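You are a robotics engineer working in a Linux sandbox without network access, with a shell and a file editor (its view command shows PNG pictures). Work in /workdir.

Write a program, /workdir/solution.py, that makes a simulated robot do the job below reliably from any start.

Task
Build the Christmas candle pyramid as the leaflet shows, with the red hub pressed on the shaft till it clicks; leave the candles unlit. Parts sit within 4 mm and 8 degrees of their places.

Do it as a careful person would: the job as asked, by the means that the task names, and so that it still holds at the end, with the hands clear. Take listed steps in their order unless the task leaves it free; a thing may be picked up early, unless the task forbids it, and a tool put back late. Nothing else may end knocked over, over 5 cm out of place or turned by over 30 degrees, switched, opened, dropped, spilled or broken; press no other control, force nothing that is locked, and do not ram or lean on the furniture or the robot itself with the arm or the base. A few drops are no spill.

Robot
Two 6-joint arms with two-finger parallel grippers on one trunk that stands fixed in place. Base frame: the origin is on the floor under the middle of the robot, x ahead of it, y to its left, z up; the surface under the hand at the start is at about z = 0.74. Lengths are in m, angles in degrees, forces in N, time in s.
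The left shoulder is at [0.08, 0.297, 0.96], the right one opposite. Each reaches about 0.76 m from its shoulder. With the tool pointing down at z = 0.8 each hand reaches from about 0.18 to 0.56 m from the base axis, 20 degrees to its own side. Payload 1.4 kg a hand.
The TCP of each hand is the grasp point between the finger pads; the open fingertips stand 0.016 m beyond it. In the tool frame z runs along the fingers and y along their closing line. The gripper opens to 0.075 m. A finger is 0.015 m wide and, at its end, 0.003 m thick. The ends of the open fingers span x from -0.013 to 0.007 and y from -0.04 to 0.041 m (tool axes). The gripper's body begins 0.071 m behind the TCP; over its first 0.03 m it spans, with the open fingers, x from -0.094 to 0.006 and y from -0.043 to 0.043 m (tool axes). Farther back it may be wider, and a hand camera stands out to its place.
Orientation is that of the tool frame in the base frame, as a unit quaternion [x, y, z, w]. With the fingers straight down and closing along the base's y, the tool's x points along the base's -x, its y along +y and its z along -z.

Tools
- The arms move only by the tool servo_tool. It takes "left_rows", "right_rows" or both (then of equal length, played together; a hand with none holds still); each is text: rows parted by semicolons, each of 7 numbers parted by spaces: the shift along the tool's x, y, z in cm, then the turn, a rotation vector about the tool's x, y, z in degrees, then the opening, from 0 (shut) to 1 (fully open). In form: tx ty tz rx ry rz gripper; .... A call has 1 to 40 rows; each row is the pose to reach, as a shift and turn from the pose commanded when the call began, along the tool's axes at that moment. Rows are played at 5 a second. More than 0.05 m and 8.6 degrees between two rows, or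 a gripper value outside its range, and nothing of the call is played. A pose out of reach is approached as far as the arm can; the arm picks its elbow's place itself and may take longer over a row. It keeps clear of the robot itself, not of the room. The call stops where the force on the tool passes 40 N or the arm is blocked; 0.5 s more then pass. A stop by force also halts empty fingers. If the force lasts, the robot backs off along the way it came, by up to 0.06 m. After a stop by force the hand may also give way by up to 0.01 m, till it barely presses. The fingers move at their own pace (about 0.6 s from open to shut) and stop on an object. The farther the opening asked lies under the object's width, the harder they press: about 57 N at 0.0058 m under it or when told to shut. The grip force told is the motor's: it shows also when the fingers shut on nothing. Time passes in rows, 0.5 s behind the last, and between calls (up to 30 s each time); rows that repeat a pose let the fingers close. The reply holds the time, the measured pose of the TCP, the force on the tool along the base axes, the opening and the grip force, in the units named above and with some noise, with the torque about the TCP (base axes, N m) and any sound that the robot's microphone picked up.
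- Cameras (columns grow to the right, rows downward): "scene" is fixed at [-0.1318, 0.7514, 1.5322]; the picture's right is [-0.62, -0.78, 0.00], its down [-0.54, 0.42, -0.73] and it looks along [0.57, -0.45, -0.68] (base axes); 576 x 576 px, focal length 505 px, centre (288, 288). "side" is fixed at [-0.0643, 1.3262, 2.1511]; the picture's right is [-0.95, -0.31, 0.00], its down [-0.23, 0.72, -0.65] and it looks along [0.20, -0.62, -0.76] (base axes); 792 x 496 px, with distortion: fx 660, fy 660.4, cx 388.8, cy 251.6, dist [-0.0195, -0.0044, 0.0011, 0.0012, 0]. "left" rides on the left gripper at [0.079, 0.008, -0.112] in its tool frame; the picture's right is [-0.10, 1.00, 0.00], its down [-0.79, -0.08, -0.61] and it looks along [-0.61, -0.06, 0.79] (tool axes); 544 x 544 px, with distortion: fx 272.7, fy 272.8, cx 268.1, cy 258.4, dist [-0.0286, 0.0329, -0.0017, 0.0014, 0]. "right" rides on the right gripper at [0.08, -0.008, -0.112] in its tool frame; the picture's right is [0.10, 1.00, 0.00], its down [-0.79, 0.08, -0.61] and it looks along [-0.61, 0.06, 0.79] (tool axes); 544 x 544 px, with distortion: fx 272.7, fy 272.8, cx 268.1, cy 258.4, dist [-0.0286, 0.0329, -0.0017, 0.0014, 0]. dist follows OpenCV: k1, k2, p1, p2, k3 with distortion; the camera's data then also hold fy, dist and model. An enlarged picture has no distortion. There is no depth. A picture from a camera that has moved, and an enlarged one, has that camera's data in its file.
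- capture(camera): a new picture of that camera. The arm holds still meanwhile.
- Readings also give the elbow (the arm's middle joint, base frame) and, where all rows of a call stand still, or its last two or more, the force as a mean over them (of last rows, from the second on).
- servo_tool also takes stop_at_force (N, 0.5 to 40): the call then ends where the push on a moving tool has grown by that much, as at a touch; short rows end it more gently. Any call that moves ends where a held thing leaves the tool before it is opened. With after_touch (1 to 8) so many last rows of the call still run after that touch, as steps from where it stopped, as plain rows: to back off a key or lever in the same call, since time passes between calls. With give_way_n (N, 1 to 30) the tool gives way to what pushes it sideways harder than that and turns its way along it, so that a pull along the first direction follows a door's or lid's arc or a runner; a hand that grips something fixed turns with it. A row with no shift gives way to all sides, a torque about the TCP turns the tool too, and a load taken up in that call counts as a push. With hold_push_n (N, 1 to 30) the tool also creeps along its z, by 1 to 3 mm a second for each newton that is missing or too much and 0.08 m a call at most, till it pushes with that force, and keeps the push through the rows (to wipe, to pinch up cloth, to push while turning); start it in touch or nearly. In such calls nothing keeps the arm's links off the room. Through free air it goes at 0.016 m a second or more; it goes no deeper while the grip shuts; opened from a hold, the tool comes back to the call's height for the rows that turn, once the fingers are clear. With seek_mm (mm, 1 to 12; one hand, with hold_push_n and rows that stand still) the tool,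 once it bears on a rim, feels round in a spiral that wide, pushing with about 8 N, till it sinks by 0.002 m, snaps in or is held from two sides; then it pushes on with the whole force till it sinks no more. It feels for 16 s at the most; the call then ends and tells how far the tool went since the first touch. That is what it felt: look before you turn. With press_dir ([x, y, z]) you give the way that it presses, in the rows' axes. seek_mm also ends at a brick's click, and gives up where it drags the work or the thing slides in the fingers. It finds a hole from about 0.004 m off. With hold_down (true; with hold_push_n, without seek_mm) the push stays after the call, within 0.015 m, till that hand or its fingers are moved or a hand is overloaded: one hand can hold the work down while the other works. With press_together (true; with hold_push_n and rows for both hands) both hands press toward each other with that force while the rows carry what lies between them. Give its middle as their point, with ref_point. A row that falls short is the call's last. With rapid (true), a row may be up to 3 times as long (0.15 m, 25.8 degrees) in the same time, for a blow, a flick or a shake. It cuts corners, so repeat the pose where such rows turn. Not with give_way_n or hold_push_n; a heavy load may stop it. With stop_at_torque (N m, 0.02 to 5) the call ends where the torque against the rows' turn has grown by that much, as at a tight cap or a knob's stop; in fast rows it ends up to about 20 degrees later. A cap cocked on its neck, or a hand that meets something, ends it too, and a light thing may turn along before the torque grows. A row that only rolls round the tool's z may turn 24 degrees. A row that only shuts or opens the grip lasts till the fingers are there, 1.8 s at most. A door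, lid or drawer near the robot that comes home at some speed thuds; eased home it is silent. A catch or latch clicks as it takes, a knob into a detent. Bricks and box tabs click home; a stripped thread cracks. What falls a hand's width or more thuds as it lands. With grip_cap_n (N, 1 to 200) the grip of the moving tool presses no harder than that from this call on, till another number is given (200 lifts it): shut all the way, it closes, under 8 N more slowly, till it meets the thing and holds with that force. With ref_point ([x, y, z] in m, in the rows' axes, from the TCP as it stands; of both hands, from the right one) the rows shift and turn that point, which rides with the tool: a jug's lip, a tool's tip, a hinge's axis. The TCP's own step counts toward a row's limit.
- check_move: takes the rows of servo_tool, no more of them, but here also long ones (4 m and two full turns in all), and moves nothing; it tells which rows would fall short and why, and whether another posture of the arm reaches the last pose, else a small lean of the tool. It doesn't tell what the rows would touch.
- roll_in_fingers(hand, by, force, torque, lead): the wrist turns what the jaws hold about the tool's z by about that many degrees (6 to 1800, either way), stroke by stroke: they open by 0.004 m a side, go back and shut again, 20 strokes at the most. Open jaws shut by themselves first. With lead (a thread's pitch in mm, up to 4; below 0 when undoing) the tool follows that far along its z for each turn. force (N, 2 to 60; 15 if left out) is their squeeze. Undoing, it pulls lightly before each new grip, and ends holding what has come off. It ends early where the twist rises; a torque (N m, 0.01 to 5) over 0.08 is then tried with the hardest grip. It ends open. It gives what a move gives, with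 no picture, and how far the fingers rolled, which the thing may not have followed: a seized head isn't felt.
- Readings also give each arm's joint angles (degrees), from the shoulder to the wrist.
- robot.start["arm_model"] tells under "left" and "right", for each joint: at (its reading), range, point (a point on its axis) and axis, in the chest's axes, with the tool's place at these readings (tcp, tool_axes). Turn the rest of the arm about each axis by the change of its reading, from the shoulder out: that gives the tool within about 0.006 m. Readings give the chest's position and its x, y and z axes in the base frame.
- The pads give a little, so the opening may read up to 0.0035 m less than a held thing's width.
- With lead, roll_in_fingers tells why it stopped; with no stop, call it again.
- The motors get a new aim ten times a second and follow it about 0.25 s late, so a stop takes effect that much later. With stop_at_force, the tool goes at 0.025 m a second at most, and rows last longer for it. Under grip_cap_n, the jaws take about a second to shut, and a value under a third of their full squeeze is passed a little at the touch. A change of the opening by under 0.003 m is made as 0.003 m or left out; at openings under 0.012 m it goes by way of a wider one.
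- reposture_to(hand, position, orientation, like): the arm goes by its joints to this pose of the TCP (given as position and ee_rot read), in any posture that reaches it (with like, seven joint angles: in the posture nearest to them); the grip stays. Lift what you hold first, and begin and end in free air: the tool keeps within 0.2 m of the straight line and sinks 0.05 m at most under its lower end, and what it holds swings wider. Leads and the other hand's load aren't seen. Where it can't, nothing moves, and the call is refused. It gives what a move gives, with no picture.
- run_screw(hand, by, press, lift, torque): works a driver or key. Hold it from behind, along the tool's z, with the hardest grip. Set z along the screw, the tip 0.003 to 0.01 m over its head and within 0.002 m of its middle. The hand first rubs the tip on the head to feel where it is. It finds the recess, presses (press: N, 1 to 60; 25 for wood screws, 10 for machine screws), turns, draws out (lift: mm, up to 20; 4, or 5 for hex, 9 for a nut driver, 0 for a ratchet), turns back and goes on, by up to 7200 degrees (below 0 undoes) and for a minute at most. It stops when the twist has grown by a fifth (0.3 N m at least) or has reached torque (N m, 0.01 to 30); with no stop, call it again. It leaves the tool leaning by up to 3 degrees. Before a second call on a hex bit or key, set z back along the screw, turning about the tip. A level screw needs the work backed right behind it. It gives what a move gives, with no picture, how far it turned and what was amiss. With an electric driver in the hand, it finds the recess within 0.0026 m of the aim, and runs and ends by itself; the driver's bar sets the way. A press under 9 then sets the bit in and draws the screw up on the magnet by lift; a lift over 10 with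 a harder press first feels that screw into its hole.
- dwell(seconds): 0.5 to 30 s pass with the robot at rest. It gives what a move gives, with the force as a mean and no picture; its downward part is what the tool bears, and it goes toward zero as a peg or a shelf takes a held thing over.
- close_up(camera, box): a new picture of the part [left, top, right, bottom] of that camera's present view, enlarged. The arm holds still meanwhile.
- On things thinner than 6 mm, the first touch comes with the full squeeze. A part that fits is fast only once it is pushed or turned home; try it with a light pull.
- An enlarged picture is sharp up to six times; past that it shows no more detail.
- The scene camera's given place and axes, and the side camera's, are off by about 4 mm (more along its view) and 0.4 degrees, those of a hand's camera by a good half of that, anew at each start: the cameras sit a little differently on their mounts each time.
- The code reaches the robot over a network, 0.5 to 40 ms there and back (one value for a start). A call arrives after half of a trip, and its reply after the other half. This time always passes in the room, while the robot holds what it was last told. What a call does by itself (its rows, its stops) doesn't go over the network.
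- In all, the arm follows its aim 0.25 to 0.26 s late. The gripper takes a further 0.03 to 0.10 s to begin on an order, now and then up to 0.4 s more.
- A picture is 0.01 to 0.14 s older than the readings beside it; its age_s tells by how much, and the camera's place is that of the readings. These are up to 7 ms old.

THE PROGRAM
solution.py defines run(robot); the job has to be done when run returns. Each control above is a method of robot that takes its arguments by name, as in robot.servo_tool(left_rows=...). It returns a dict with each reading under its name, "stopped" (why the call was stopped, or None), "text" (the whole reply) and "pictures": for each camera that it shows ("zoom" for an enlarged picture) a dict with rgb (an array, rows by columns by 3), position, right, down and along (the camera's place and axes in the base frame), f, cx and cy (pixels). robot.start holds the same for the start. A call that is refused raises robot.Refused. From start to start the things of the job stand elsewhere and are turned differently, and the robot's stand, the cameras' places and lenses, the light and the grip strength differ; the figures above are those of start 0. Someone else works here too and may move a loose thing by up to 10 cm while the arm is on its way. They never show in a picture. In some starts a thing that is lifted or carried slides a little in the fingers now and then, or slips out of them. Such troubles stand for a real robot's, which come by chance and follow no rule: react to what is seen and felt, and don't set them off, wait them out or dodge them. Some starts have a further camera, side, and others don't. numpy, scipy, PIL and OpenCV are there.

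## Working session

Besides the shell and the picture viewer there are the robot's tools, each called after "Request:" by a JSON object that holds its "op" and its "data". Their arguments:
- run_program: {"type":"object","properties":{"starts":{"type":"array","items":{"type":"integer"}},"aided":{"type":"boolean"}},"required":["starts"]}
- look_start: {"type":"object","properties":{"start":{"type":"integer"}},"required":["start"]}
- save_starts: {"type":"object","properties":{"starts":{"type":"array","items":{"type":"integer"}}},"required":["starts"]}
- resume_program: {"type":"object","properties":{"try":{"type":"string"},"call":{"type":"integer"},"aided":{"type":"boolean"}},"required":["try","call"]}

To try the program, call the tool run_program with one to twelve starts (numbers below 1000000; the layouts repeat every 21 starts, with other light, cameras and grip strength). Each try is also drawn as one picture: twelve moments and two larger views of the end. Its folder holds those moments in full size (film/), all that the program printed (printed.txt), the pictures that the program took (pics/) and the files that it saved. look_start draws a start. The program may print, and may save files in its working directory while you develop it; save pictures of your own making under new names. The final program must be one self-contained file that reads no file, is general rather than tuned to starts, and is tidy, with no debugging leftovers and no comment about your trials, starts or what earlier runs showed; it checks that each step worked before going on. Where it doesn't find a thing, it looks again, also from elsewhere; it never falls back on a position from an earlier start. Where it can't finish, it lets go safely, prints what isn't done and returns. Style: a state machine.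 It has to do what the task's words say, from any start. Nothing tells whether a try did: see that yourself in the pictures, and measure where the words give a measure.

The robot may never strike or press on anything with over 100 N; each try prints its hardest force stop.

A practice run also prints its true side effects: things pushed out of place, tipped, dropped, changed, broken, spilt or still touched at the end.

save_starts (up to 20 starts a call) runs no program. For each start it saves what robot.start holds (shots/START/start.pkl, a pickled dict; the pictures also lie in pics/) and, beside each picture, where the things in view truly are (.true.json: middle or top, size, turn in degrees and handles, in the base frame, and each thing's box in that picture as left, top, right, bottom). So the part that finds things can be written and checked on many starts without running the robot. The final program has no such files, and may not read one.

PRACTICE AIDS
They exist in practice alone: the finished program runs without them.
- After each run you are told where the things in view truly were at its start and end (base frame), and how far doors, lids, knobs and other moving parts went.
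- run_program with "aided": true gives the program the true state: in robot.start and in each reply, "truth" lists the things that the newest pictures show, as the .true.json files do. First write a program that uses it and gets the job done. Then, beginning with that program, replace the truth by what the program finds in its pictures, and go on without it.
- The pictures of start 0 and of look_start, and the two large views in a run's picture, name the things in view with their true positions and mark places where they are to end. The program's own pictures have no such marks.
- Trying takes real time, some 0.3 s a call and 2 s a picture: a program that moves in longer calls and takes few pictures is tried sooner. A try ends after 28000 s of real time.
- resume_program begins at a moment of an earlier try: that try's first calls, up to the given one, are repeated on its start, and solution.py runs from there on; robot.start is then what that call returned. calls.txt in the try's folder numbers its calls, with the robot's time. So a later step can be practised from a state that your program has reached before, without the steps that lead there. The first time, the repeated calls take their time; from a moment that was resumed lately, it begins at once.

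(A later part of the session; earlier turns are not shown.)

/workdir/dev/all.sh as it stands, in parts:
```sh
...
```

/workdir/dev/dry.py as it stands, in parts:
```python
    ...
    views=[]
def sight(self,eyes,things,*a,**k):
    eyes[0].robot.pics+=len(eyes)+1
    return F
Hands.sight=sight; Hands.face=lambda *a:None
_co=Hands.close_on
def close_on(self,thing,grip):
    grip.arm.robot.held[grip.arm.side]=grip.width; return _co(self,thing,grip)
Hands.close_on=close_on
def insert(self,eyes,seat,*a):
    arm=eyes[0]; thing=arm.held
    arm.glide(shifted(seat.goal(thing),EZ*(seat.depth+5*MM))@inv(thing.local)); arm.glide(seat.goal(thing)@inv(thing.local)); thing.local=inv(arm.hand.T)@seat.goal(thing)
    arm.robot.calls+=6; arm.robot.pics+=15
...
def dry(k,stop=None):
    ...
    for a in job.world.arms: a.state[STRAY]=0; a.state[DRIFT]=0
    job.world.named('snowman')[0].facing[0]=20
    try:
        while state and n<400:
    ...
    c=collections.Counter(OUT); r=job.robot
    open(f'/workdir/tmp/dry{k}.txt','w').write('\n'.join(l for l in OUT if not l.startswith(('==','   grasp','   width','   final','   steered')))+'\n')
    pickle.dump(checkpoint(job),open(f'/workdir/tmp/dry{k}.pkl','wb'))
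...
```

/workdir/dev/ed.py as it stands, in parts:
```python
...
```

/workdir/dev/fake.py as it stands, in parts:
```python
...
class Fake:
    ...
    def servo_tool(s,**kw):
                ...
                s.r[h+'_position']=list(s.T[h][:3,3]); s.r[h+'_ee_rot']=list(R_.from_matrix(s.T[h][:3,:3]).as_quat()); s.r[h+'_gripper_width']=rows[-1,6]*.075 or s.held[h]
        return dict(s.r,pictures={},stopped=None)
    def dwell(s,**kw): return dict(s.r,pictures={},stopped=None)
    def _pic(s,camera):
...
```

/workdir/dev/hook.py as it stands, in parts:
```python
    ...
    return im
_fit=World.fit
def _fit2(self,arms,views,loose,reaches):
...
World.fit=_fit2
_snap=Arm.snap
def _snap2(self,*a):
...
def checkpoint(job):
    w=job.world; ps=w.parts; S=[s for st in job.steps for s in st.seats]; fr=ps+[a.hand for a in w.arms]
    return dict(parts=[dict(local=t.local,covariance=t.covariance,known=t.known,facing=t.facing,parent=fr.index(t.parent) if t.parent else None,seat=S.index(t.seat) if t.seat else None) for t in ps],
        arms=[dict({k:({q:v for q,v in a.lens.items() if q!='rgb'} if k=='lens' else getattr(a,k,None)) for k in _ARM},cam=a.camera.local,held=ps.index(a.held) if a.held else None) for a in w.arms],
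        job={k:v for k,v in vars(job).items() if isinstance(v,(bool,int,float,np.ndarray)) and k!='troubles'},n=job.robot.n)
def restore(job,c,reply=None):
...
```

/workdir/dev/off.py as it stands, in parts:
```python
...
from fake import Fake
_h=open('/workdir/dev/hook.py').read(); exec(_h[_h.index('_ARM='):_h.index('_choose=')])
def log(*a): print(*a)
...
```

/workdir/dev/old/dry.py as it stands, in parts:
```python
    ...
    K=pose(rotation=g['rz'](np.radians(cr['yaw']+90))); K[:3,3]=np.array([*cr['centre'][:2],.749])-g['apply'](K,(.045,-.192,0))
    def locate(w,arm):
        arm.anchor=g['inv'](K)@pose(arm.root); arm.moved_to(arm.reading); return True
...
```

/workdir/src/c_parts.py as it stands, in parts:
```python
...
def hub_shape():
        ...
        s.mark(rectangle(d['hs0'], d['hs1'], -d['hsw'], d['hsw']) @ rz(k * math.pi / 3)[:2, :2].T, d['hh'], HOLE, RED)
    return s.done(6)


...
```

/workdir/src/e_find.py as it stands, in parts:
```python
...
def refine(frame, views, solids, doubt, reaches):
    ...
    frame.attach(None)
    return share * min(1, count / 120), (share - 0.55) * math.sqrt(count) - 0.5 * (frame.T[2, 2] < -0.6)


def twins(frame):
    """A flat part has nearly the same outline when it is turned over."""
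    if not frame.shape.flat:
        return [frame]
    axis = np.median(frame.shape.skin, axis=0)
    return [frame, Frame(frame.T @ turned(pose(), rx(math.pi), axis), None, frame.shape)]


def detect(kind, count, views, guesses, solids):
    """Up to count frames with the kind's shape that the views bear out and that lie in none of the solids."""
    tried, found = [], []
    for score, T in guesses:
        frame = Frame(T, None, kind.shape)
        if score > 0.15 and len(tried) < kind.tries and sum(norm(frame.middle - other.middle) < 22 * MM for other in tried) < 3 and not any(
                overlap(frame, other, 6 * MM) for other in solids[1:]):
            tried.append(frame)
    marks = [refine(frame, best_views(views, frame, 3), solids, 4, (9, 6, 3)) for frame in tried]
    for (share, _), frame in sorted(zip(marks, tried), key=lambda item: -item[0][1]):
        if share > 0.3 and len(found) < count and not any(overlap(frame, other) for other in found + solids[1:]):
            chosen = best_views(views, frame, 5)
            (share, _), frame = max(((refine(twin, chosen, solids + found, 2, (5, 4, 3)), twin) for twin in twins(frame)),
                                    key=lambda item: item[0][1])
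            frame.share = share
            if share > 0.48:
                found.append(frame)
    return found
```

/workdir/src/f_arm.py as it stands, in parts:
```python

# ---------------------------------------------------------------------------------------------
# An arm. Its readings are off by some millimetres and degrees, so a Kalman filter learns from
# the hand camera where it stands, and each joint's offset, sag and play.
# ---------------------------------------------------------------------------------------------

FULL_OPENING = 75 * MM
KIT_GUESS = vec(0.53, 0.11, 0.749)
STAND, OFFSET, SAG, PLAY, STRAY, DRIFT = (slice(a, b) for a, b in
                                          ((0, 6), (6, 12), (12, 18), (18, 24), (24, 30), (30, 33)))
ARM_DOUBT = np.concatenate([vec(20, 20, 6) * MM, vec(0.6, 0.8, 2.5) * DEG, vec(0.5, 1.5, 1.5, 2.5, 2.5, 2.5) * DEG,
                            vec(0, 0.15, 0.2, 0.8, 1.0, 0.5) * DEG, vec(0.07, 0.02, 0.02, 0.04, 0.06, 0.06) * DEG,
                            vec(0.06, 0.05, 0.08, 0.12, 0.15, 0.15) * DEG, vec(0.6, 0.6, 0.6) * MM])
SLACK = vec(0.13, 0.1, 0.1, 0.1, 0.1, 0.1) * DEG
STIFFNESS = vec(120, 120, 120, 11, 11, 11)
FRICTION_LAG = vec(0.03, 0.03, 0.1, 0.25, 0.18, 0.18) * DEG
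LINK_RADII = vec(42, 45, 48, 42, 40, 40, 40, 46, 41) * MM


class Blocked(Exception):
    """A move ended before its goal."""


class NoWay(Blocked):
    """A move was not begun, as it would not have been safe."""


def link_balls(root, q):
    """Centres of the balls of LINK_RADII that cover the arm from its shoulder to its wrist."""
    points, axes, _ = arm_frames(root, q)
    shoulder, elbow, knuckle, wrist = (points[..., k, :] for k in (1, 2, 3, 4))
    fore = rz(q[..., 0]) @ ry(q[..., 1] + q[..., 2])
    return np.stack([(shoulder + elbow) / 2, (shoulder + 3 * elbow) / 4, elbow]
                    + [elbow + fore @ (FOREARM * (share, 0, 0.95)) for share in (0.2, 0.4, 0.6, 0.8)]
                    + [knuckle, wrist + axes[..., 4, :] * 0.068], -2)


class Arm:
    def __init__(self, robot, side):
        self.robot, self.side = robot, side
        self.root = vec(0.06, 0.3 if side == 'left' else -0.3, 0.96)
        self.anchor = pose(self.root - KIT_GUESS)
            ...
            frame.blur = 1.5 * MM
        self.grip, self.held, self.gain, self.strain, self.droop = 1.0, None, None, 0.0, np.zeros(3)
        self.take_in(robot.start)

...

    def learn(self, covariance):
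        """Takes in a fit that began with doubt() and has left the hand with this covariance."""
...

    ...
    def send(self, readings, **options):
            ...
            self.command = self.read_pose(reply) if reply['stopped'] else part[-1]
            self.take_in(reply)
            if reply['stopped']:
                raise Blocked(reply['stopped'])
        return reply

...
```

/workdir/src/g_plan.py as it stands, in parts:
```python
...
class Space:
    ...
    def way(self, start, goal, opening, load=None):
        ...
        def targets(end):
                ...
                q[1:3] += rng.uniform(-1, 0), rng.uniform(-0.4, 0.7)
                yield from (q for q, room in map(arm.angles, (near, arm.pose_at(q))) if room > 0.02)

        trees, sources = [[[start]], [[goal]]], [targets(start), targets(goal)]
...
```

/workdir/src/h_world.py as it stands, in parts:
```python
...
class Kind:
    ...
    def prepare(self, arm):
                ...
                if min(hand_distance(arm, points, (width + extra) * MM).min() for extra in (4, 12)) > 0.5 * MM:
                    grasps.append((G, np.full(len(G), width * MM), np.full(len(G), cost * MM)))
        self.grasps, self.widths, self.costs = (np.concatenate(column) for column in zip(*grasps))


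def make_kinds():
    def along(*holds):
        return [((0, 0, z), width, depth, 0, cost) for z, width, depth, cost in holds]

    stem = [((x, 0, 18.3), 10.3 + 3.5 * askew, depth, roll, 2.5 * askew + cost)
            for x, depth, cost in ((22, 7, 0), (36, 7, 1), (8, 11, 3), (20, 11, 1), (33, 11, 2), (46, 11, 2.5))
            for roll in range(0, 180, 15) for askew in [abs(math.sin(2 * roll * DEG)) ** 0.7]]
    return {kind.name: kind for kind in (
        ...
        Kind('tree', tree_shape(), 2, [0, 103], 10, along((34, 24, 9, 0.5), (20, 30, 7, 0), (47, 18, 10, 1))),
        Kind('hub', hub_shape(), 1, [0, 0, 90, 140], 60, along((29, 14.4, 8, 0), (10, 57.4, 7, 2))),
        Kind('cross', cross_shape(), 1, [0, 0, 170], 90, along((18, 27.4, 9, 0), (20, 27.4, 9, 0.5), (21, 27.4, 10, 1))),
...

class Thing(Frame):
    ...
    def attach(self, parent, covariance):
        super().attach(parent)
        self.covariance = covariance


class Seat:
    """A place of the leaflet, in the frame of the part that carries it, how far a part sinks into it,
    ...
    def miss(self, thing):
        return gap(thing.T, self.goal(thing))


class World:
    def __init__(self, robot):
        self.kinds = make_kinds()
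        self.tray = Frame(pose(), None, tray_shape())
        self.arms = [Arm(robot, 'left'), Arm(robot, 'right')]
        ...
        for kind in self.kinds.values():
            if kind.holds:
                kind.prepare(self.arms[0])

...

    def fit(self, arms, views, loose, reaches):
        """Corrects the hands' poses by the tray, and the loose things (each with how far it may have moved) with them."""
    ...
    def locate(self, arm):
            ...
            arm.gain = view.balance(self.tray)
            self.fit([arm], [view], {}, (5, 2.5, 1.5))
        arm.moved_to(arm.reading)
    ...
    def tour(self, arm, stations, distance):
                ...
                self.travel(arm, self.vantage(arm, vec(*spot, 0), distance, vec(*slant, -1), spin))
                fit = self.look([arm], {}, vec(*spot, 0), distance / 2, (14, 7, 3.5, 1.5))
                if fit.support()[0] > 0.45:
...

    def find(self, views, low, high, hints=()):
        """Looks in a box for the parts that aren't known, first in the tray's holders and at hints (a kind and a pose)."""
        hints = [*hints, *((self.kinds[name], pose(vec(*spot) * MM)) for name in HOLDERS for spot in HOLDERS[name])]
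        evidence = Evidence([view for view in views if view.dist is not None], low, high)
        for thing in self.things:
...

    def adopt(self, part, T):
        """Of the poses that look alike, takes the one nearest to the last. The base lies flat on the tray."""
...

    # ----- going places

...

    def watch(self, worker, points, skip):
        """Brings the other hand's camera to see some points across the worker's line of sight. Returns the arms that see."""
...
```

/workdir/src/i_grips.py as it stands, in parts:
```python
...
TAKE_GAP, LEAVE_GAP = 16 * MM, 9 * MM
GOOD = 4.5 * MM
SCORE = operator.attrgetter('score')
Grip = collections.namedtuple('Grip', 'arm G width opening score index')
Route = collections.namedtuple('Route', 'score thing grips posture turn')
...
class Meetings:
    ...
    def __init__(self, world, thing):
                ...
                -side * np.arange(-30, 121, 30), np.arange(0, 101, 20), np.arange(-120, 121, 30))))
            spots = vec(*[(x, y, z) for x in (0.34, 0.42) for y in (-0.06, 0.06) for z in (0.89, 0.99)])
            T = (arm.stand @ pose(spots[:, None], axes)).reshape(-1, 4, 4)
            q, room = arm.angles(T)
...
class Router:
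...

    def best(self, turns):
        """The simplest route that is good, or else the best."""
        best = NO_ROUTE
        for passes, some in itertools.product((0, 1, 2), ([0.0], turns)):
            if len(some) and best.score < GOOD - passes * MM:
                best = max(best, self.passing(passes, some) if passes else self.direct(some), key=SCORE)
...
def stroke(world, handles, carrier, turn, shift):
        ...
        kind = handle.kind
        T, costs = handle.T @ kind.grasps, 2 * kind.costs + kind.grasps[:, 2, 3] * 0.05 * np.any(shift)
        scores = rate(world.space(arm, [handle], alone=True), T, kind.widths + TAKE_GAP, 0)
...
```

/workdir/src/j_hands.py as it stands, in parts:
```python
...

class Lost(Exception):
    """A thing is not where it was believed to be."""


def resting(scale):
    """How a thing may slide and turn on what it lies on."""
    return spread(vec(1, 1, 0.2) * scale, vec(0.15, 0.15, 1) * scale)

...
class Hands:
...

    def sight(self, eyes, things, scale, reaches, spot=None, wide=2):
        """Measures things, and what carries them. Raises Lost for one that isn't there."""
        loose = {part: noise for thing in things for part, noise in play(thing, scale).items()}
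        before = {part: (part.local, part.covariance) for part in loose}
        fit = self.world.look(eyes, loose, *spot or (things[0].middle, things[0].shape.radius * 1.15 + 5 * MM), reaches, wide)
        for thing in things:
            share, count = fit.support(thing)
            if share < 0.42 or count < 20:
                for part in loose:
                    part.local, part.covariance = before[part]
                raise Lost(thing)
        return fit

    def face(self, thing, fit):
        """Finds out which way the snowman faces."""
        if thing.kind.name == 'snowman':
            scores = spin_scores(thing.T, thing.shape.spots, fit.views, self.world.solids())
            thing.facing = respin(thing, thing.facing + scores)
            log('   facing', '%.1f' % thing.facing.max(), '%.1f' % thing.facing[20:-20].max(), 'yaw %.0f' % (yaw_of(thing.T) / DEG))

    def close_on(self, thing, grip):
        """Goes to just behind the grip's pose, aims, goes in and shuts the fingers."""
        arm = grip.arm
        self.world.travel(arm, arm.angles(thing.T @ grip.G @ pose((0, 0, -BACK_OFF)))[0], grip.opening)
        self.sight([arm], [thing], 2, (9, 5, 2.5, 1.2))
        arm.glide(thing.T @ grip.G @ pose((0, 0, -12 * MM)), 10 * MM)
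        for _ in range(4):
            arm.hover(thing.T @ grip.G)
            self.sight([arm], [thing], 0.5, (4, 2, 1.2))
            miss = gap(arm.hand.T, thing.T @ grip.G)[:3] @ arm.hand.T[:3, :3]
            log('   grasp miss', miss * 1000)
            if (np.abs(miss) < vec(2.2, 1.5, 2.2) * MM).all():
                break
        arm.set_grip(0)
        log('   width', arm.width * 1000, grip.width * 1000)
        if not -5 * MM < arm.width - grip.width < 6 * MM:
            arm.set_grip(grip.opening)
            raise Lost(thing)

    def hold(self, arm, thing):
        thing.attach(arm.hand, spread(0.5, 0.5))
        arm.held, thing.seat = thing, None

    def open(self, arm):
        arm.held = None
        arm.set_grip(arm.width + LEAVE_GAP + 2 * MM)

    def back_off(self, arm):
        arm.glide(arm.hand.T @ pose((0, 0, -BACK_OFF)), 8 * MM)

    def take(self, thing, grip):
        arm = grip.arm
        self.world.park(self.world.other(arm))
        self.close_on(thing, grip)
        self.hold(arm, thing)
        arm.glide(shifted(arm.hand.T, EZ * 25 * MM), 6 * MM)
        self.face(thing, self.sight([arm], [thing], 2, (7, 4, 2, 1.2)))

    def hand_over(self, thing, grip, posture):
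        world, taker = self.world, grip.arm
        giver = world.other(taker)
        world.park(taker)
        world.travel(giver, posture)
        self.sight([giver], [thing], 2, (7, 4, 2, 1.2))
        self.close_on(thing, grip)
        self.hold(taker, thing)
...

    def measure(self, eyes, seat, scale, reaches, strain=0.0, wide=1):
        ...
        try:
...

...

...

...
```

View /workdir/runs/030_start7/pics/000_scene.png

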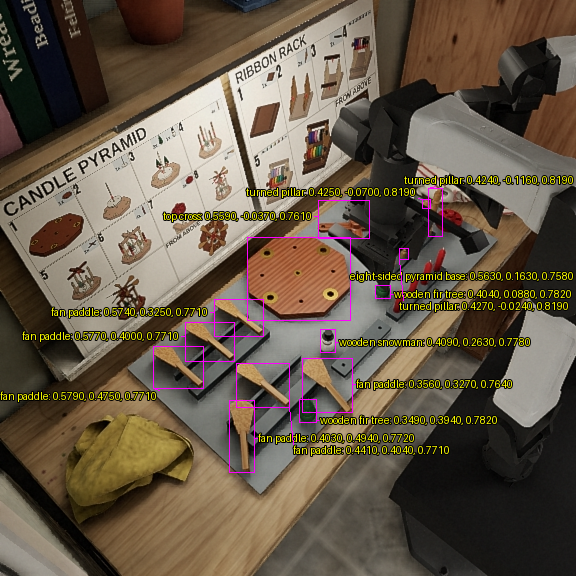

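```bash
cd /workdir/dev && mkdir -p old/src_a && cp ../src/*.py old/src_a/ && cat > e1.py <<'E'
from ed import *
# ---- shapes: inline the dimensions, new hub
between(C,"D = dict(","def pillar_shape",'''

def tray_shape():
    """The board with its racks for pillars, candles, figures and paddles."""
    s = Shape(2.5, 4.5).box(-212, 129.6, -380, 380, -9, 0, TRAY, foot=False)
    s.box(-102, -74, -290, -124, 0, 12, TRAY).box(-176, -148, -215, -39, 0, 12, TRAY).box(-178, -146, -16, 128, 0, 10, TRAY)
    for y in (0, 56, 112):
        s.disc((-162, y), 3.5, 10, HOLE, TRAY)
    for x in (-140.1, -4.1):
        s.box(x - 12.9, x + 12.7, 153, 337, 0, 20, TRAY).box(x + 44.2, x + 49.8, 153, 337, 0, 19.8, TRAY)
        for y in (170, 245, 320):
            s.mark(rectangle(x - 6.1, x + 6.1, y - 3.9, y + 3.9), 20, HOLE, TRAY)
    return s.done()


def base_shape():
    s = Shape(1.5, 5).prism(ring(102.7 / math.cos(math.pi / 8), 8, math.pi / 8), 0, 18, TEAK)
    for centre in ring(73.5, 4, math.pi / 4):
        s.disc(centre, 4.6, 18, HOLE, TEAK)
    for centre in ring(85, 4):
        s.disc(centre, 7.4, 18, HOLE, BRASS).disc(centre, 15, 18, BRASS, TEAK)
    return s.disc((0, 0), 4.2, 18, HOLE, BRASS).disc((0, 0), 8, 18, BRASS, TEAK).done(4)


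def cross_shape():
    s = Shape()
    for k in range(2):
        s.prism(rectangle(-85.2, 85.2, -10.7, 10.7, 5.5), 0, 9, TEAK, pose(rotation=rz((k + 0.5) * math.pi / 2)))
    for centre in ring(73.5, 4, math.pi / 4):
        s.disc(centre, 5, 9, HOLE, TEAK)
    s.lathe([(17, 0), (17, 9), (13.7, 11.5), (13.7, 22.5), (12.2, 24)], TEAK)
    return s.disc((0, 0), 4.9, 24, HOLE, TEAK).done(4)


def turntable_shape():
    s = Shape().lathe([(55.9, 13.9), (55.9, 23.05)], WHITE, creases=(1,))
    s.lathe([(2.5, 0), (3.7, 2), (3.7, 13.9)], PINE)
    s.lathe([(4, 23.05), (4, 163), (3, 164), (2.5, 164), (2.5, 177.6), (1.3, 180)], PINE)
    for centre in ring(35, 3, math.pi):
        s.disc(centre, 3.4, 23.05, HOLE, WHITE)
    return s.done(3)


def hub_shape():
    s = Shape().lathe([(27, 0), (28.9, 2), (28.9, 20)], RED, creases=(2,))
    s.lathe([(7, 20), (5, 24), (8, 31), (6.2, 36.6), (4.2, 38)], RED)
    for k in range(6):
        s.mark(rectangle(13.2, 24.8, -3.7, 3.7) @ rz(k * math.pi / 3)[:2, :2].T, 20, HOLE, RED)
    return s.disc((0, 0), 2.8, 0, HOLE, RED, -1).done(6)


''')
between(C,"    d = D\n    s = Shape()\n    along","def finger_shape",'''    along = pose((0, 0, 0), vec((0, 0, 1), (1, 0, 0), (0, 1, 0)))
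    s = Shape().prism(rectangle(-5, 5, 13, 23.7, 0.7), -5.1, 56.7, PINE, along, sharp=False)
    s.box(-5.1, 5.1, -3.1, 3.1, 0, 13, PINE, sharp=False)
    half = vec((52.3, 9), (96, 21.8), (99.5, 21.4), (102.4, 19.4), (106.8, 12.8), (110.7, 4.7))
    s.prism(np.vstack([half * (1, -1), half[::-1]]), -1, 1, PINE, pose((0, 0, 18.3), rx(30.5 * DEG)), sharp=False)
    return s.done()


''')
E
python3 e1.py; sed -n 45,113p ../src/b_shape.py; sed -n 154,213p ../src/b_shape.py
```

```text
        self.planes, self.spheres, self.stuffs = [], [], []

    def edge(self, points, tangents, normal_a, normal_b, stuff_a, stuff_b=None):
        """Points where face a, to the tangent's left, meets face b. Without stuff_b: an outline only."""
        columns = [points * MM, tangents, normal_a, normal_b, [stuff_a], [-1 if stuff_b is None else stuff_b]]
        self.edges.append(np.hstack([np.broadcast_to(c, (len(points), np.shape(c)[-1])) for c in columns]))

    def line(self, start, end, *faces):
        self.edge(start + midpoints(norm(end - start), self.spacing)[:, None] * (end - start),
                  unit(end - start), *faces)

    def patch(self, a, b, c, d):
        """Covers the face between the lines ab and cd with skin points."""
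        u, v = (np.linspace(0, 1, 2 + int(max(norm(p), norm(q)) / self.grain * 1.5))
                for p, q in ((b - a, d - c), (c - a, d - b)))
        near, far = a + u[:, None] * (b - a), c + u[:, None] * (d - c)
        self.skin.append((near + v[:, None, None] * (far - near)).reshape(-1, 3) * MM)

    def cell(self, lower, upper, stuff):
        """A convex solid between two outlines that run anticlockwise; returns its faces' normals."""
        points = np.vstack([lower, upper])
        onward = np.roll(lower + upper, -1, 0) - lower - upper
        top = unit(np.cross(onward[0], onward[1]))
        normals = np.vstack([unit(np.cross(onward, upper - lower)), -top, top])
        planes = np.column_stack([normals, (points @ normals.T).max(0) * MM])
        self.planes.append(planes[np.arange(CELL_FACES) % len(planes)])
        centre = (points.min(0) + points.max(0)) / 2
        self.spheres.append(np.append(centre, norm(points - centre).max()) * MM)
        self.stuffs.append(stuff)
        return normals

    def loft(self, lower, upper, stuff=None, sharp=True, foot=True, lid=True):
        """A convex solid with its edges; one that is not sharp shows only its outline."""
        normals = self.cell(lower, upper, stuff)
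        crease = stuff if sharp else None
        count = len(lower)
        for i in range(count):
            j = (i + 1) % count
            self.patch(lower[i], lower[j], upper[i], upper[j])
            if lid:
                self.patch(upper[i], upper[j], upper.mean(0), upper.mean(0))
            if stuff is None:
                continue
            if lid:
                self.line(upper[i], upper[j], normals[-1], normals[i], stuff, crease)
            if foot:
                self.line(lower[i], lower[j], normals[i], normals[-2], stuff, crease)
            self.line(lower[j], upper[j], normals[i], normals[j], stuff, crease)
        return self

    def prism(self, outline, z0, z1, stuff=None, frame=np.eye(4), **style):
        return self.loft(apply(frame, with_z(outline, z0)), apply(frame, with_z(outline, z1)), stuff, **style)

    def box(self, x0, x1, y0, y1, z0, z1, stuff=None, **style):
        return self.prism(rectangle(x0, x1, y0, y1), z0, z1, stuff, **style)

    def mark(self, outline, z, inside, outside):
        """A hole's rim or an inlay on a face that looks up."""
        points = with_z(outline, z)
        for start, end in zip(points, np.roll(points, -1, 0)):
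            self.line(start, end, EZ, EZ, inside, outside)
        return self.spot(points.mean(0), inside)

    def disc(self, centre, radius, z, inside, outside):
        count = max(16, round(2 * math.pi * radius / self.spacing))
        self.edge(with_z(ring(radius, count, 0, centre), z), with_z(ring(1, count, math.pi / 2), 0),
                  EZ, EZ, inside, outside)
        return self.spot(vec(*centre, z), inside) if inside == HOLE else self

    def outline(self, eye):
        """What shows from eye: points, tangents, the stuff to the left and right (-1: open), and a lottery."""
        point, tangent, a, b = (self.edges[:, k:k + 3] for k in (0, 3, 6, 9))
        stuff_a, stuff_b = self.edges[:, 12], self.edges[:, 13]
        sight = unit(eye - point)
        face_a, face_b = (a * sight).sum(1), (b * sight).sum(1)
        only_a, only_b = (face_a > 0) & (face_b <= 0), (face_b > 0) & (face_a <= 0)
        both = (face_a > 0) & (face_b > 0) & (stuff_b >= 0)
        keep = np.flatnonzero(only_a | only_b | both)
        flip = only_b[keep] | (both & (face_a < 0.06) & (face_b > face_a))[keep]
        own = np.where(flip & (stuff_b[keep] >= 0), stuff_b[keep], stuff_a[keep])
        other = np.where((both & (np.minimum(face_a, face_b) > 0.06))[keep], stuff_b[keep], -1)
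        found = [(point[keep], tangent[keep] * np.where(flip, -1, 1)[:, None], own, other, keep)]
        radius, z, out, up, stuff = self.limbs.T
        cosine = (out * radius + up * (z - eye[2])) / (out * max(math.hypot(*eye[:2]), 1e-9))
        keep = np.flatnonzero(np.abs(cosine) < 1)
        for side in (1, -1):
            angle = math.atan2(eye[1], eye[0]) + side * np.arccos(cosine[keep])
            way = np.column_stack([np.cos(angle), np.sin(angle)])
            found.append((np.column_stack([way * radius[keep, None], z[keep]]),
                          side * np.column_stack([-way * up[keep, None], out[keep]]),
                          stuff[keep], np.full(len(keep), -1), keep))
        point, tangent, own, other, index = (np.concatenate(column) for column in zip(*found))
        return point, tangent, own.astype(int), other.astype(int), index * GOLDEN % 1

    def hides(self, eye, points, margin):
        """Which points lie behind the solid, grown by margin, as seen from eye."""
        rays = points - eye
        length = norm(rays)
        rays = rays / length[:, None]
        centres = self.spheres[:, :3] - eye
        along = rays @ centres.T
        reach = self.spheres[:, 3] + max(margin, 0) * 1.7
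        i, k = np.nonzero(((centres ** 2).sum(1) - along ** 2 < reach ** 2) & (along - reach < length[:, None]))
        planes = self.planes[k]
        rate = np.einsum('pfd,pd->pf', planes[..., :3], rays[i])
        cross = (planes[..., 3] + margin - planes[..., :3] @ eye) / np.where(np.abs(rate) < 1e-9, 1e-9, rate)
        enter = np.where(rate <= -1e-9, cross, 0).max(1, initial=0)
        leave = np.where(rate > -1e-9, cross, np.inf).min(1, initial=np.inf)
        hidden = np.zeros(len(points), bool)
        hidden[i[(enter < leave) & (enter < length[i] - 4 * max(margin, 0))]] = True
        return hidden

    def distance(self, points):
        """How far points lie outside the solid (below 0: inside), up to FAR, read from a grid."""
        if self.grid is None:
            self.step = max(1.0 * MM, np.prod(np.ptp(self.skin, axis=0) + 2 * FAR) ** (1 / 3) / 100)
            self.corner = np.float32(self.skin.min(0) - FAR - self.step)
            axes = [np.arange(low, high + FAR + 2 * self.step, self.step, dtype=np.float32)
                    for low, high in zip(self.corner, self.skin.max(0))]
            self.grid = np.full([len(axis) for axis in axes], FAR, np.float32)
            for planes, sphere in zip(np.float32(self.planes), self.spheres):
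                window = tuple(slice(*np.searchsorted(axis, (c - sphere[3] - FAR, c + sphere[3] + FAR)))
                               for axis, c in zip(axes, sphere))
                x, y, z = np.ix_(*(axis[part] for axis, part in zip(axes, window)))
                depth = functools.reduce(np.maximum, (a * x + b * y + (c * z - d) for a, b, c, d in planes))
                self.grid[window] = np.minimum(self.grid[window], depth)
            self.grid[[0, -1]] = self.grid[:, [0, -1]] = self.grid[:, :, [0, -1]] = FAR
        index = ((points - self.corner) * np.float32(1 / self.step) + np.float32(0.5)).astype(np.int32)
        return self.grid.take(np.ravel_multi_index(np.moveaxis(index, -1, 0), self.grid.shape, mode='clip'))
```

```bash
cd /workdir/dev && cat > e2.py <<'E'
from ed import *
sub(C,"return s.disc((0, 0), 2.8, 0, HOLE, RED, -1).done(6)","return s.done(6)")
# ---- find
between(E,"def twins(frame):","def detect(",'''def twins(frame):
    """Poses with nearly the same outline: a flat part turned over, the squat hub upright at any turn."""
    shape, poses = frame.shape, []
    if shape.flat:
        poses = [frame.T @ turned(pose(), rx(math.pi), np.median(shape.skin, axis=0))]
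    elif shape.symmetry == 6:
        poses = pose(frame.middle - shape.centre if frame.T[2, 2] > 0.9 else frame.middle * (1, 1, 0), rz(np.arange(4) * 15 * DEG))
    return [frame] + [Frame(T, None, shape) for T in poses]


def best_fit(frames, views, solids, doubt, reaches):
    """Refines some frames. Returns the one of most merit and the share of its edges that the views bear out."""
    marks = [refine(frame, views, solids, doubt, reaches) for frame in frames]
    k = np.argmax([merit for _, merit in marks])
    return frames[k], marks[k][0]


def slid_poses(thing, views, rng, count=14):
    """Poses, told by their colours, into which a thing may have slid and swung between the pads that hold it."""
    shape, size = thing.shape, rng.choice((0.15, 0.4, 1), (20000, 1))
    local = pose(rng.normal(0, 0.6 * shape.radius, (len(size), 3)) * (1, 0, 1) * size, ry(rng.normal(0, size[:, 0]))) @ thing.local
    T = np.float32(thing.parent.T @ local[shape.distance(apply(inv(local), (-0.003, 0, 0.006))) < 4 * MM][:4000])
    points, stuff, weight = probes(shape, rng)
    score = np.zeros(len(T))
    for view in views if len(T) else ():
        pixels = view.pixels(apply(T, points))[0]
        score += (resemblance(log_colour(view.sample(pixels, 1)), stuff, (0.2, 0.04, 0.04)) * view.inside(pixels)) @ weight
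    found, corners = [thing.T], shape.corners[::4]
    for guess in T[np.argsort(-score)[:600]]:
        if len(found) < count and norm(apply(np.array(found), corners) - apply(guess, corners)).max(1).min() > 9 * MM:
            found.append(np.float64(guess))
    return found


''')
sub(E,'''            chosen = best_views(views, frame, 5)
            (share, _), frame = max(((refine(twin, chosen, solids + found, 2, (5, 4, 3)), twin) for twin in twins(frame)),
                                    key=lambda item: item[0][1])
            frame.share = share
''','''            frame, share = best_fit(twins(frame), best_views(views, frame, 5), solids + found, 2, (5, 4, 3))
            frame.share = share  # dev
''')
sub(E,"    return share * min(1, count / 120), (share","    frame.seen = share, count\n    return share * min(1, count / 120), (share")
# ---- arm
sub(F,"self.grip, self.held, self.gain, self.strain, self.droop = 1.0, None, None, 0.0, np.zeros(3)","self.grip, self.held, self.gain, self.strain, self.droop, self.clicks = 1.0, None, None, 0.0, np.zeros(3), 0")
sub(F,"            self.take_in(reply)\n            if reply['stopped']:","""            self.take_in(reply)
            self.clicks += 'click' in reply['text']
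            if {'sound', 'sounds'} & set(reply) or 'click' in reply['text'] or 'thud' in reply['text']: log('   SOUND', {k: v for k, v in reply.items() if k not in ('text', 'pictures') and not k.startswith(('left', 'right', 'chest'))})  # dev
            if reply['stopped']:""")
sub(F,'''    def learn(self, covariance):''','''    def forget(self):
        """The tray is loose, and a knock may have shifted it."""
        self.covariance[STAND, STAND] += spread((4, 4, 0), (0, 0, 0.6))

    def learn(self, covariance):''')
# ---- world
sub(H,'''                    grasps.append((G, np.full(len(G), width * MM), np.full(len(G), cost * MM)))
        self.grasps, self.widths, self.costs = (np.concatenate(column) for column in zip(*grasps))
''','''                    grasps.append((G, np.full(len(G), width * MM), np.full(len(G), cost * MM)))
        self.grasps, self.widths, self.costs = (np.concatenate(column) for column in zip(*grasps or rim_grasps()))


def rim_grasps():
    """The base is held by its rim, with one finger's tip dipped into a candle's hole."""
    for side, lean in itertools.product((1, -1), (15, 21, 27, 33)):
        axes = tool_axes(0, lean * DEG)
        G = pose(rotation=rz(np.arange(4) * math.pi / 2)) @ pose((vec(0, side * 98.6, 18) - axes @ vec(0.7, 0, 11)) * MM, axes)
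        yield G, np.full(4, 8 * MM), np.full(4, abs(lean - 21) / 12 * MM)
''')
sub(H,"along((29, 14.4, 8, 0), (10, 57.4, 7, 2))","along((31, 16, 6, 0), (31, 16, 9, 0.5), (11, 57.8, 7, 3))")
sub(H,'''            if kind.holds:
                kind.prepare(self.arms[0])''','''            kind.prepare(self.arms[0])''')
between(H,"    def fit(self, arms","    def locate(",'''    def match(self, arms, views, loose, reaches):
        """Fits the hands by the tray, and the loose things (each with how far it may have moved) with them.
        Nothing is changed till the fit is accepted."""
        free = {arm.hand: arm.doubt() for arm in arms} | {thing: thing.covariance + noise for thing, noise in loose.items()}
        before = [frame.local for frame in free]
        fit = Fit(views, [self.tray] + list(loose), self.solids(), free, reaches)
        fit.arms, fit.views, fit.poses = arms, views, [frame.local for frame in free]
        for frame, local in zip(free, before):
            frame.local = local
        return fit

    def accept(self, fit):
        for frame, local in zip(fit.free, fit.poses):
            frame.local = local
        for arm in fit.arms:
            arm.learn(fit.spread(arm.hand))
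        for thing in fit.free[len(fit.arms):]:
            thing.covariance = fit.spread(thing)

    def look(self, arms, spot, radius, reaches):
        """A whole and an enlarged picture from each arm. Returns them and whether they showed where the hands are."""
        fit = self.match(arms, [arm.snap() for arm in arms] + [arm.snap(spot, radius) for arm in arms], {}, reaches)
        if fit.support()[0] > 0.45:
            self.accept(fit)
        return fit.views, fit.support()[0] > 0.45

''')
sub(H,"self.fit([arm], [view], {}, (5, 2.5, 1.5))","self.accept(self.match([arm], [view], {}, (5, 2.5, 1.5)))")
between(H,"                fit = self.look([arm], {}, vec(*spot","    def find(self, views",'''                taken, sure = self.look([arm], vec(*spot, 0), distance / 2, (14, 7, 3.5, 1.5))
                views += [view.keep(self.hands()) for view in taken if sure]
        return views

    def confirm(self, thing, T, views, unseen):
        """Whether the views show the thing at about this pose, which it then takes. Where they hardly show
        that place at all, the answer is unseen."""
        frame = Frame(T, None, thing.shape)
        solids = [self.tray] + [other for other in self.things if other is not thing]
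        refine(frame, best_views(views, frame, 6), solids, 2, (6, 4, 3))
        share, count = frame.seen
        log('   confirm', thing.kind.name, '%.2f/%d' % frame.seen, gap(T, frame.T) / vec(MM, MM, MM, DEG, DEG, DEG))
        if count < 50:
            return unseen
        if share > 0.55:
            self.adopt(thing, frame.T, thing.parent)
        return share > 0.55

    def find_turn(self, rotor, views):
        """The rotor spins at a touch. Finds its turn by all that rides on it."""
        riders, start, best = self.riders(rotor), rotor.local, (0, rotor.local)
        views = best_views(views, rotor, 4)
        for k in range(36):
            rotor.local = start @ pose(rotation=rz(k * SPIN))
            fit = Fit(views, riders, [self.tray] + self.things, {rotor: spread(0.3, (0.1, 0.1, 5))}, (9, 4))
            share = np.mean([share for share, count in map(fit.support, riders) if count > 20] or [0]) + 0.05 * (k == 0)
            best = max(best, (share, rotor.local), key=operator.itemgetter(0))
            if k == 0 and share > 0.75:
                break
        rotor.local = best[1]
        log('   rotor', '%.2f' % best[0], yaw_of(inv(start) @ rotor.local) / DEG)

''')
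sub(H,'''        hints = [*hints, *((self.kinds[name], pose(vec(*spot) * MM)) for name in HOLDERS for spot in HOLDERS[name])]
''','''        hints = [(self.kinds[name], pose(vec(*spot) * MM)) for name in HOLDERS for spot in HOLDERS[name]]
''')
sub(H,'''    def find(self, views, low, high, hints=()):
        """Looks in a box for the parts that aren't known, first in the tray's holders and at hints (a kind and a pose)."""''','''    def find(self, views, low, high):
        """Looks in a box for the parts that aren't known, first in the tray's holders."""''')
between(H,"    def adopt(self","    # ----- going",'''    def adopt(self, part, T, parent=None):
        """Of the poses that look alike, takes the one nearest to the last. The base lies flat on the tray."""
        likes = T @ pose(rotation=rz(np.arange(part.shape.symmetry) * 2 * math.pi / part.shape.symmetry))
        T = min(likes, key=lambda like: norm(gap(part.T, like)[3:]))
        part.known, part.parent, part.local = True, None, T
        part.attach(parent, spread(1.5, 1.5))
        if not part.kind.holds:
            part.local, part.covariance = pose(T[:3, 3] * (1, 1, 0), rz(yaw_of(T))), spread((1.5, 1.5, 0.1), (0.05, 0.05, 1))

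''')
sub(H,'''class Seat:''','''    def unseat(self):
        self.attach(None, spread(1.5, 1.5))
        self.seat = None

    def lose(self):
        self.unseat()
        self.known, self.facing = False, 0 * self.facing


class Seat:''')
sub(H,"        self.covariance = covariance\n\n\n    def unseat","        self.covariance = covariance\n\n    def unseat")
sub(H,'''        return gap(thing.T, self.goal(thing))
''','''        return gap(thing.T, self.goal(thing))

    def takes(self, thing):
        """Whether the thing sits in the seat, well within what the leaflet allows."""
        miss = self.miss(thing)
        return norm(miss[:2]) < 3 * MM and abs(miss[2]) < self.slack + 1.2 * MM and norm(miss[3:]) < 6.5 * DEG
''')
sub(H,'''    def watch(self, worker''','''    def go_to_see(self, spot, distance, toward):
        """Brings the free hand that can best look that way at a spot there, and returns its arm."""
        def cost(arm):
            _, sight, _, costs = self.outlooks(arm, spot, distance)
            return (costs + norm(sight - unit(toward))).min(initial=9)

        arm = min((arm for arm in self.arms if not arm.held), key=cost)
        if not self.other(arm).held:
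            self.park(self.other(arm))
        self.travel(arm, self.vantage(arm, spot, distance, toward))
        return arm

    def watch(self, worker''')
# ---- planning: loads stay over the table
sub(G,"for q, room in map(arm.angles, (near, arm.pose_at(q))) if room > 0.02)","for q, room in map(arm.angles, (near, arm.pose_at(q)))\n                            if room > 0.02 and not (load and arm.pose_at(q)[0, 3] < min(TABLE_EDGE + 60 * MM, T[0, 3])))")
# ---- grips
sub(I,'''            spots = vec(*[(x, y, z) for x in (0.34, 0.42) for y in (-0.06, 0.06) for z in (0.89, 0.99)])
''','''            nearest = max(0.34, inv(arm.stand)[0, 3] - 0.19)
            spots = vec(*itertools.product((nearest, nearest + 0.07), (-0.06, 0.06), (0.85, 0.92, 0.99)))
''')
sub(I,'''    def best(self, turns):
        """The simplest route that is good, or else the best."""''','''    def best(self, turns, good):
        """The simplest route that is good enough, or else the best."""''')
sub(I,"best.score < GOOD - passes * MM:","best.score < max(good - passes * MM, 1e-6):")
sub(I,"T, costs = handle.T @ kind.grasps, 2 * kind.costs + kind.grasps[:, 2, 3] * 0.05 * np.any(shift)","T, costs = handle.T @ kind.grasps, 2 * kind.costs")
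open('/workdir/'+I,'a').write('''

def pressing_grip(world, thing):
    """The grip on a thing's best hold in which a push down bends the soft wrist least."""
    kind, best = thing.kind, (0, None)
    for arm in world.arms:
        T = thing.T @ kind.grasps
        scores = rate(world.space(arm, [thing], alone=True), T, kind.widths + TAKE_GAP, 0)
        for i in np.flatnonzero((scores > 0) & (kind.widths == kind.widths[0])):
            q = arm.angles(T[i])[0]
            lead = arm.lead(q, -EZ * MOST_PUSH)
            if arm.angles(arm.pose_at(q + lead))[1] > 0:
                merit = softened(scores[i]) ** 0.3 / (norm(lead[3:]) + 4 * DEG)
                best = max(best, (merit, grip_of(arm, kind, scores, i)), key=operator.itemgetter(0))
    return best[1]


def resting_posture(world, arm):
    """A posture in which the held thing lies as low as it can, just above a free spot of the tray."""
    thing, space = arm.held, world.space(arm, alone=True)
    axes = tool_axes(*(grid.ravel() * DEG for grid in np.meshgrid(np.arange(-90, 91, 30), np.arange(-15, 76, 10), np.arange(-90, 91, 45))))
    turns = pose(rotation=axes) @ thing.local
    lowest, middle = apply(turns, thing.shape.corners)[..., 2].min(1), apply(turns, thing.shape.centre)
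    spots = vec(*itertools.product(np.arange(-170, 71, 30), np.arange(-330, 331, 30), [2])) * MM
    openness = np.minimum(norm(spots[:, None, :2] - thinned(space.cloud, 10 * MM)[:, :2]).min(1) - thing.shape.radius, 40 * MM)
    spots, openness = (column[np.argsort(-openness)[:60]] for column in (spots, openness))
    T = pose(spots[:, None] - with_z(middle[:, :2], 0) - np.outer(lowest, EZ), axes).reshape(-1, 4, 4)
    q, room = arm.angles(np.array([T, shifted(T, EZ * 20 * MM), T @ pose((0, 0, -BACK_OFF))]))
    cost = (middle[:, 2] - lowest - 0.3 * openness[:, None]).ravel() + 5 * MM * T[:, 2, 2] + 2 * MM / np.maximum(room.min(0), 1e-3)
    order = np.argsort(cost)
    for some in np.array_split(order[room.min(0)[order] > 0.05][:3000], 100):
        some = some[space.clearance(q[0, some], arm.width + LEAVE_GAP) > 2 * MM]
        some = some[space.clearance(q[1, some], arm.width, arm.load()) > 12 * MM]
        if len(some):
            return T[some[0]]
    raise NoWay('no free spot on the tray')
''')
sub(I,"def resting_posture(world, arm):\n    \"\"\"A posture in which","def resting_pose(world, arm):\n    \"\"\"A pose of the hand in which")
sub(I,"GOOD = 4.5 * MM\n","GOOD = 4.5 * MM\nMOST_PUSH = 36\n")
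# ---- hands
between(J,"    def sight(self","    def close_on(",'''    def sight(self, eyes, things, scale, reaches, spot=None, wide=2):
        """Measures things, and what carries them, in enlarged pictures of a spot from each of the eyes and whole
        ones from so many of them. Where they fit badly, it searches wider. Raises Lost for one that isn't there."""
        spot = spot or (things[0].middle, things[0].shape.radius * 1.15 + 5 * MM)
        views = [arm.snap() for arm in eyes[:wide]] + [arm.snap(*spot) for arm in eyes]

        def attempt(scale, reaches):
            fit = self.world.match(eyes, views, {part: noise for thing in things for part, noise in play(thing, scale).items()}, reaches)
            shares = [share * (count >= 20) if count >= 40 or thing is things[0] else 1
                      for thing in things for share, count in [fit.support(thing)]]
            return min(shares), things[np.argmin(shares)], fit

        share, weakest, fit = attempt(scale, reaches)
        if share < 0.62:
            wider = attempt(7, (20, 12, 6, *reaches[-2:]))
            if wider[0] > max(share + 0.12, 0.55):
                share, weakest, fit = wider
        if share < 0.42:
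            raise Lost(weakest)
        self.world.accept(fit)
        return views

    def face(self, thing, views):
        """Finds out which way the snowman faces, or which side of a paddle is up."""
        solids = [solid for solid in self.world.solids() if solid is not thing]
        if thing.kind.name == 'snowman':
            thing.facing = respin(thing, thing.facing + spin_scores(thing.T, thing.shape.spots, views, solids + [thing]))
            log('   facing', '%.1f' % thing.facing.max(), '%.1f' % thing.facing[12:-12].max(), 'yaw %.0f' % (yaw_of(thing.T) / DEG))
        elif thing.shape.flat:
            own, twin = twins(Frame(thing.T, None, thing.shape))
            merits = [refine(frame, views, solids, 1, (4, 2, 1.2))[1] for frame in (own, twin)]
            log('   twin', np.array(merits))
            if merits[1] > merits[0] + 1:
                thing.local = thing.local @ inv(thing.T) @ twin.T

    def study(self, thing):
        """Looks at the snowman from one side after another till it is clear which way it faces."""
        for k in range(4):
            if thing.facing[0] - max(thing.facing[12:-12].max(), 0) > 4:
                break
            toward = -thing.T[:3, 0] - 0.5 * EZ + self.world.rng.normal(0, 0.2 * k, 3)
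            arm = self.world.go_to_see(thing.middle, 0.2, toward)
            self.face(thing, self.sight([arm], [thing], 1, (8, 4, 2, 1.2)))

''')
between(J,"    def hold(self","    def hand_over(",'''    def hold(self, arm, thing):
        thing.attach(arm.hand, spread(0.5, 0.5))
        arm.held, thing.seat, thing.facing = thing, None, thing.facing * 0.6

    def open(self, arm):
        arm.held = None
        arm.set_grip(arm.width + LEAVE_GAP + 2 * MM)

    def back_off(self, arm):
        arm.glide(arm.hand.T @ pose((0, 0, -BACK_OFF)), 8 * MM)

    def lift(self, arm):
        """Raises the hand till what it holds is clear of all else."""
        T = shifted(np.array([arm.hand.T] * 5), np.outer((25, 35, 45, 55, 65), EZ) * MM)
        q, room = arm.angles(T)
        arm.glide(T[np.argmax((room > 0) & (self.world.space(arm).clearance(q, arm.width, arm.load()) > 2 * MM))], 6 * MM)

    def take(self, thing, grip):
        arm = grip.arm
        self.world.park(self.world.other(arm))
        self.close_on(thing, grip)
        self.hold(arm, thing)
        self.lift(arm)
        self.face(thing, self.sight([arm], [thing], 2, (7, 4, 2, 1.2)))

''')
between(J,"    def measure(self","    def insert(",'''    def measure(self, eyes, seat, scale, reaches, strain=0.0, wide=1):
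        """How far the held thing is off a seat's axis and above its floor."""
        arm, thing = eyes[0], eyes[0].held
        spot = (seat.T[:3, 3] + EZ * seat.depth + thing.middle) / 2, max(50 * MM, 0.85 * thing.shape.radius)
        arm.strain = strain
        try:
            views = self.sight(eyes, [thing, seat.carrier], scale, reaches, spot, wide)
        finally:
            arm.strain = 0.0
        if wide > 1:
            self.face(thing, views)
        miss = seat.miss(thing)
        log('   at', (miss[:3] + EZ * seat.depth) * 1000, miss[3:] / DEG, 'short', arm.shortfall() * 1000, arm.force)
        return norm(miss[:2]), -miss[2]

''')
between(J,"        for stage in seats:","    def steer(",'''        if norm(seats[0].miss(thing)[3:]) > 20 * DEG:
            return
        for stage in seats:
            self.insert(eyes, stage)
        arm.creep([arm.hand.T])
        thing.attach(seat.carrier, spread(0.8, 1.5))
        thing.seat, thing.facing = seat, thing.facing * 0.3
        self.open(arm)
        self.back_off(arm)
        self.face(thing, self.sight(eyes, [thing, seat.carrier], 1.5, (5, 2.5, 1.2)))
        log('   final', seat.miss(thing) / vec(MM, MM, MM, DEG, DEG, DEG), 'at', thing.local[:3, 3] * 1000)

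    def press(self, thing, grip):
        """Presses a thing straight down, harder and harder, till it clicks."""
        arm = grip.arm
        self.world.park(self.world.other(arm))
        self.close_on(thing, grip)
        T, clicks = arm.hand.T, arm.clicks
        T = shifted(T, EZ * min(thing.seat.miss(thing)[2], 0))
        log('   press', arm.side, 'lead', arm.lead(arm.q, -EZ * 25) / DEG, 'miss', thing.seat.miss(thing)[:3] * 1000)
        try:
            for push in np.linspace(MOST_PUSH / 6, MOST_PUSH, 6):
                if arm.clicks == clicks:
                    arm.creep([T, T], push)
                    log('   push', push, 'defl', (arm.aim() - arm.reading) / DEG, 'force', arm.force, 'short', arm.shortfall() * 1000)
        finally:
            arm.creep([T])
        self.open(arm)
        self.back_off(arm)
        self.sight([arm], [thing], 2, (7, 4, 2, 1.2))
        log('   pressed', thing.seat.miss(thing) / vec(MM, MM, MM, DEG, DEG, DEG), 'at', thing.local[:3, 3] * 1000, 'base', thing.chain()[-1].T[:3, 3] * 1000)

''')
sub(J,'''        """Turns and shifts a carrier by a part that sits on it."""''','''        """Turns and shifts a carrier by a handle: itself or a part that sits on it."""''')
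sub(J,'''            motion = arm.hand.T @ inv(start)
            drift = (apply(motion, handle.T[:3, 3]) - handle.T[:3, 3]) * (1, 1, 0)
''','''            motion = arm.hand.T @ inv(start)
            drift = (apply(motion, carrier.T[:3, 3]) - carrier.T[:3, 3]) * (1, 1, 0)
''')
sub(J,"        self.sight([arm], [carrier], 3, (12, 7, 3.5, 1.5))\n",'''        self.sight([arm], [handle], 3, (12, 7, 3.5, 1.5))

    # ----- after a trouble

    def get_free(self, dropped):
        """Finds out what the hands still hold. An empty one opens and backs off; then a full one rises."""
        world = self.world
        reply = world.arms[0].robot.dwell(seconds=1)
        for arm in world.arms:
            arm.take_in(reply)
            arm.droop = np.zeros(3)
            if arm.held and (arm.width < 2 * MM or arm.side in dropped):
                arm.held.lose()
                arm.held = None
        for arm in sorted(world.arms, key=lambda arm: bool(arm.held)):
            if not arm.held and not arm.grip:
                self.open(arm)
            with contextlib.suppress(NoWay):
                if world.space(arm).clearance(arm.q, arm.width, arm.load()) < 6 * MM:
                    self.lift(arm) if arm.held else self.back_off(arm)

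    def regain(self, arm):
        """Finds the held thing, however it has slid between the pads. Returns whether it did."""
        world, thing, pads = self.world, arm.held, arm.hand.T[:3, 3]
        eyes = world.watch(arm, pads + with_z(ring(25 * MM, 4), -20 * MM), [thing])
        views = world.look(eyes, pads - EZ * 0.4 * thing.shape.radius, 1.6 * thing.shape.radius, (9, 5, 2.5))[0]
        frames = [Frame(T, None, thing.shape) for T in slid_poses(thing, views, world.rng)]
        frame, share = best_fit(frames, views, [solid for solid in world.solids() if solid is not thing], 3, (9, 5, 2.5))
        log('   regain', '%.2f' % share, gap(thing.T, frame.T) / vec(MM, MM, MM, DEG, DEG, DEG))
        if share < 0.5:
            return False
        thing.local, thing.covariance, thing.facing = inv(arm.hand.T) @ frame.T, spread(1.5, 2), thing.facing * 0.3
        return True

    def lay_down(self, arm):
        world, thing = self.world, arm.held
        world.park(world.other(arm))
        T = resting_pose(world, arm)
        world.travel(arm, arm.angles(shifted(T, EZ * 20 * MM))[0])
        arm.glide(T, 4 * MM)
        thing.unseat()
        self.open(arm)
        self.back_off(arm)
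''')
sub(J,'''class Lost(Exception):
    """A thing is not where it was believed to be."""
''','''class Lost(Exception):
    """A thing is not where it was believed to be."""

    def __init__(self, thing):
        super().__init__('the %s is not where it was' % thing.kind.name)
        self.thing = thing
''')
# ---- job
open('/workdir/'+K,'w').write('''

# ---------------------------------------------------------------------------------------------
# The job as a state machine. Each state is a method that returns the next state.
# ---------------------------------------------------------------------------------------------

Step = collections.namedtuple('Step', 'name seats pivot')
MOST_STATES, MOST_TROUBLES, MOST_TROUBLES_IN_A_ROW = 700, 40, 9


class Job:
    def __init__(self, robot):
        self.robot, self.world = robot, World(robot)
        self.hands = Hands(self.world)
        self.base, self.turntable, self.snowman, self.cross, self.hub = (
            self.world.named(name)[0] for name in ('base', 'turntable', 'snowman', 'cross', 'hub'))
        base, turntable = self.base, self.turntable

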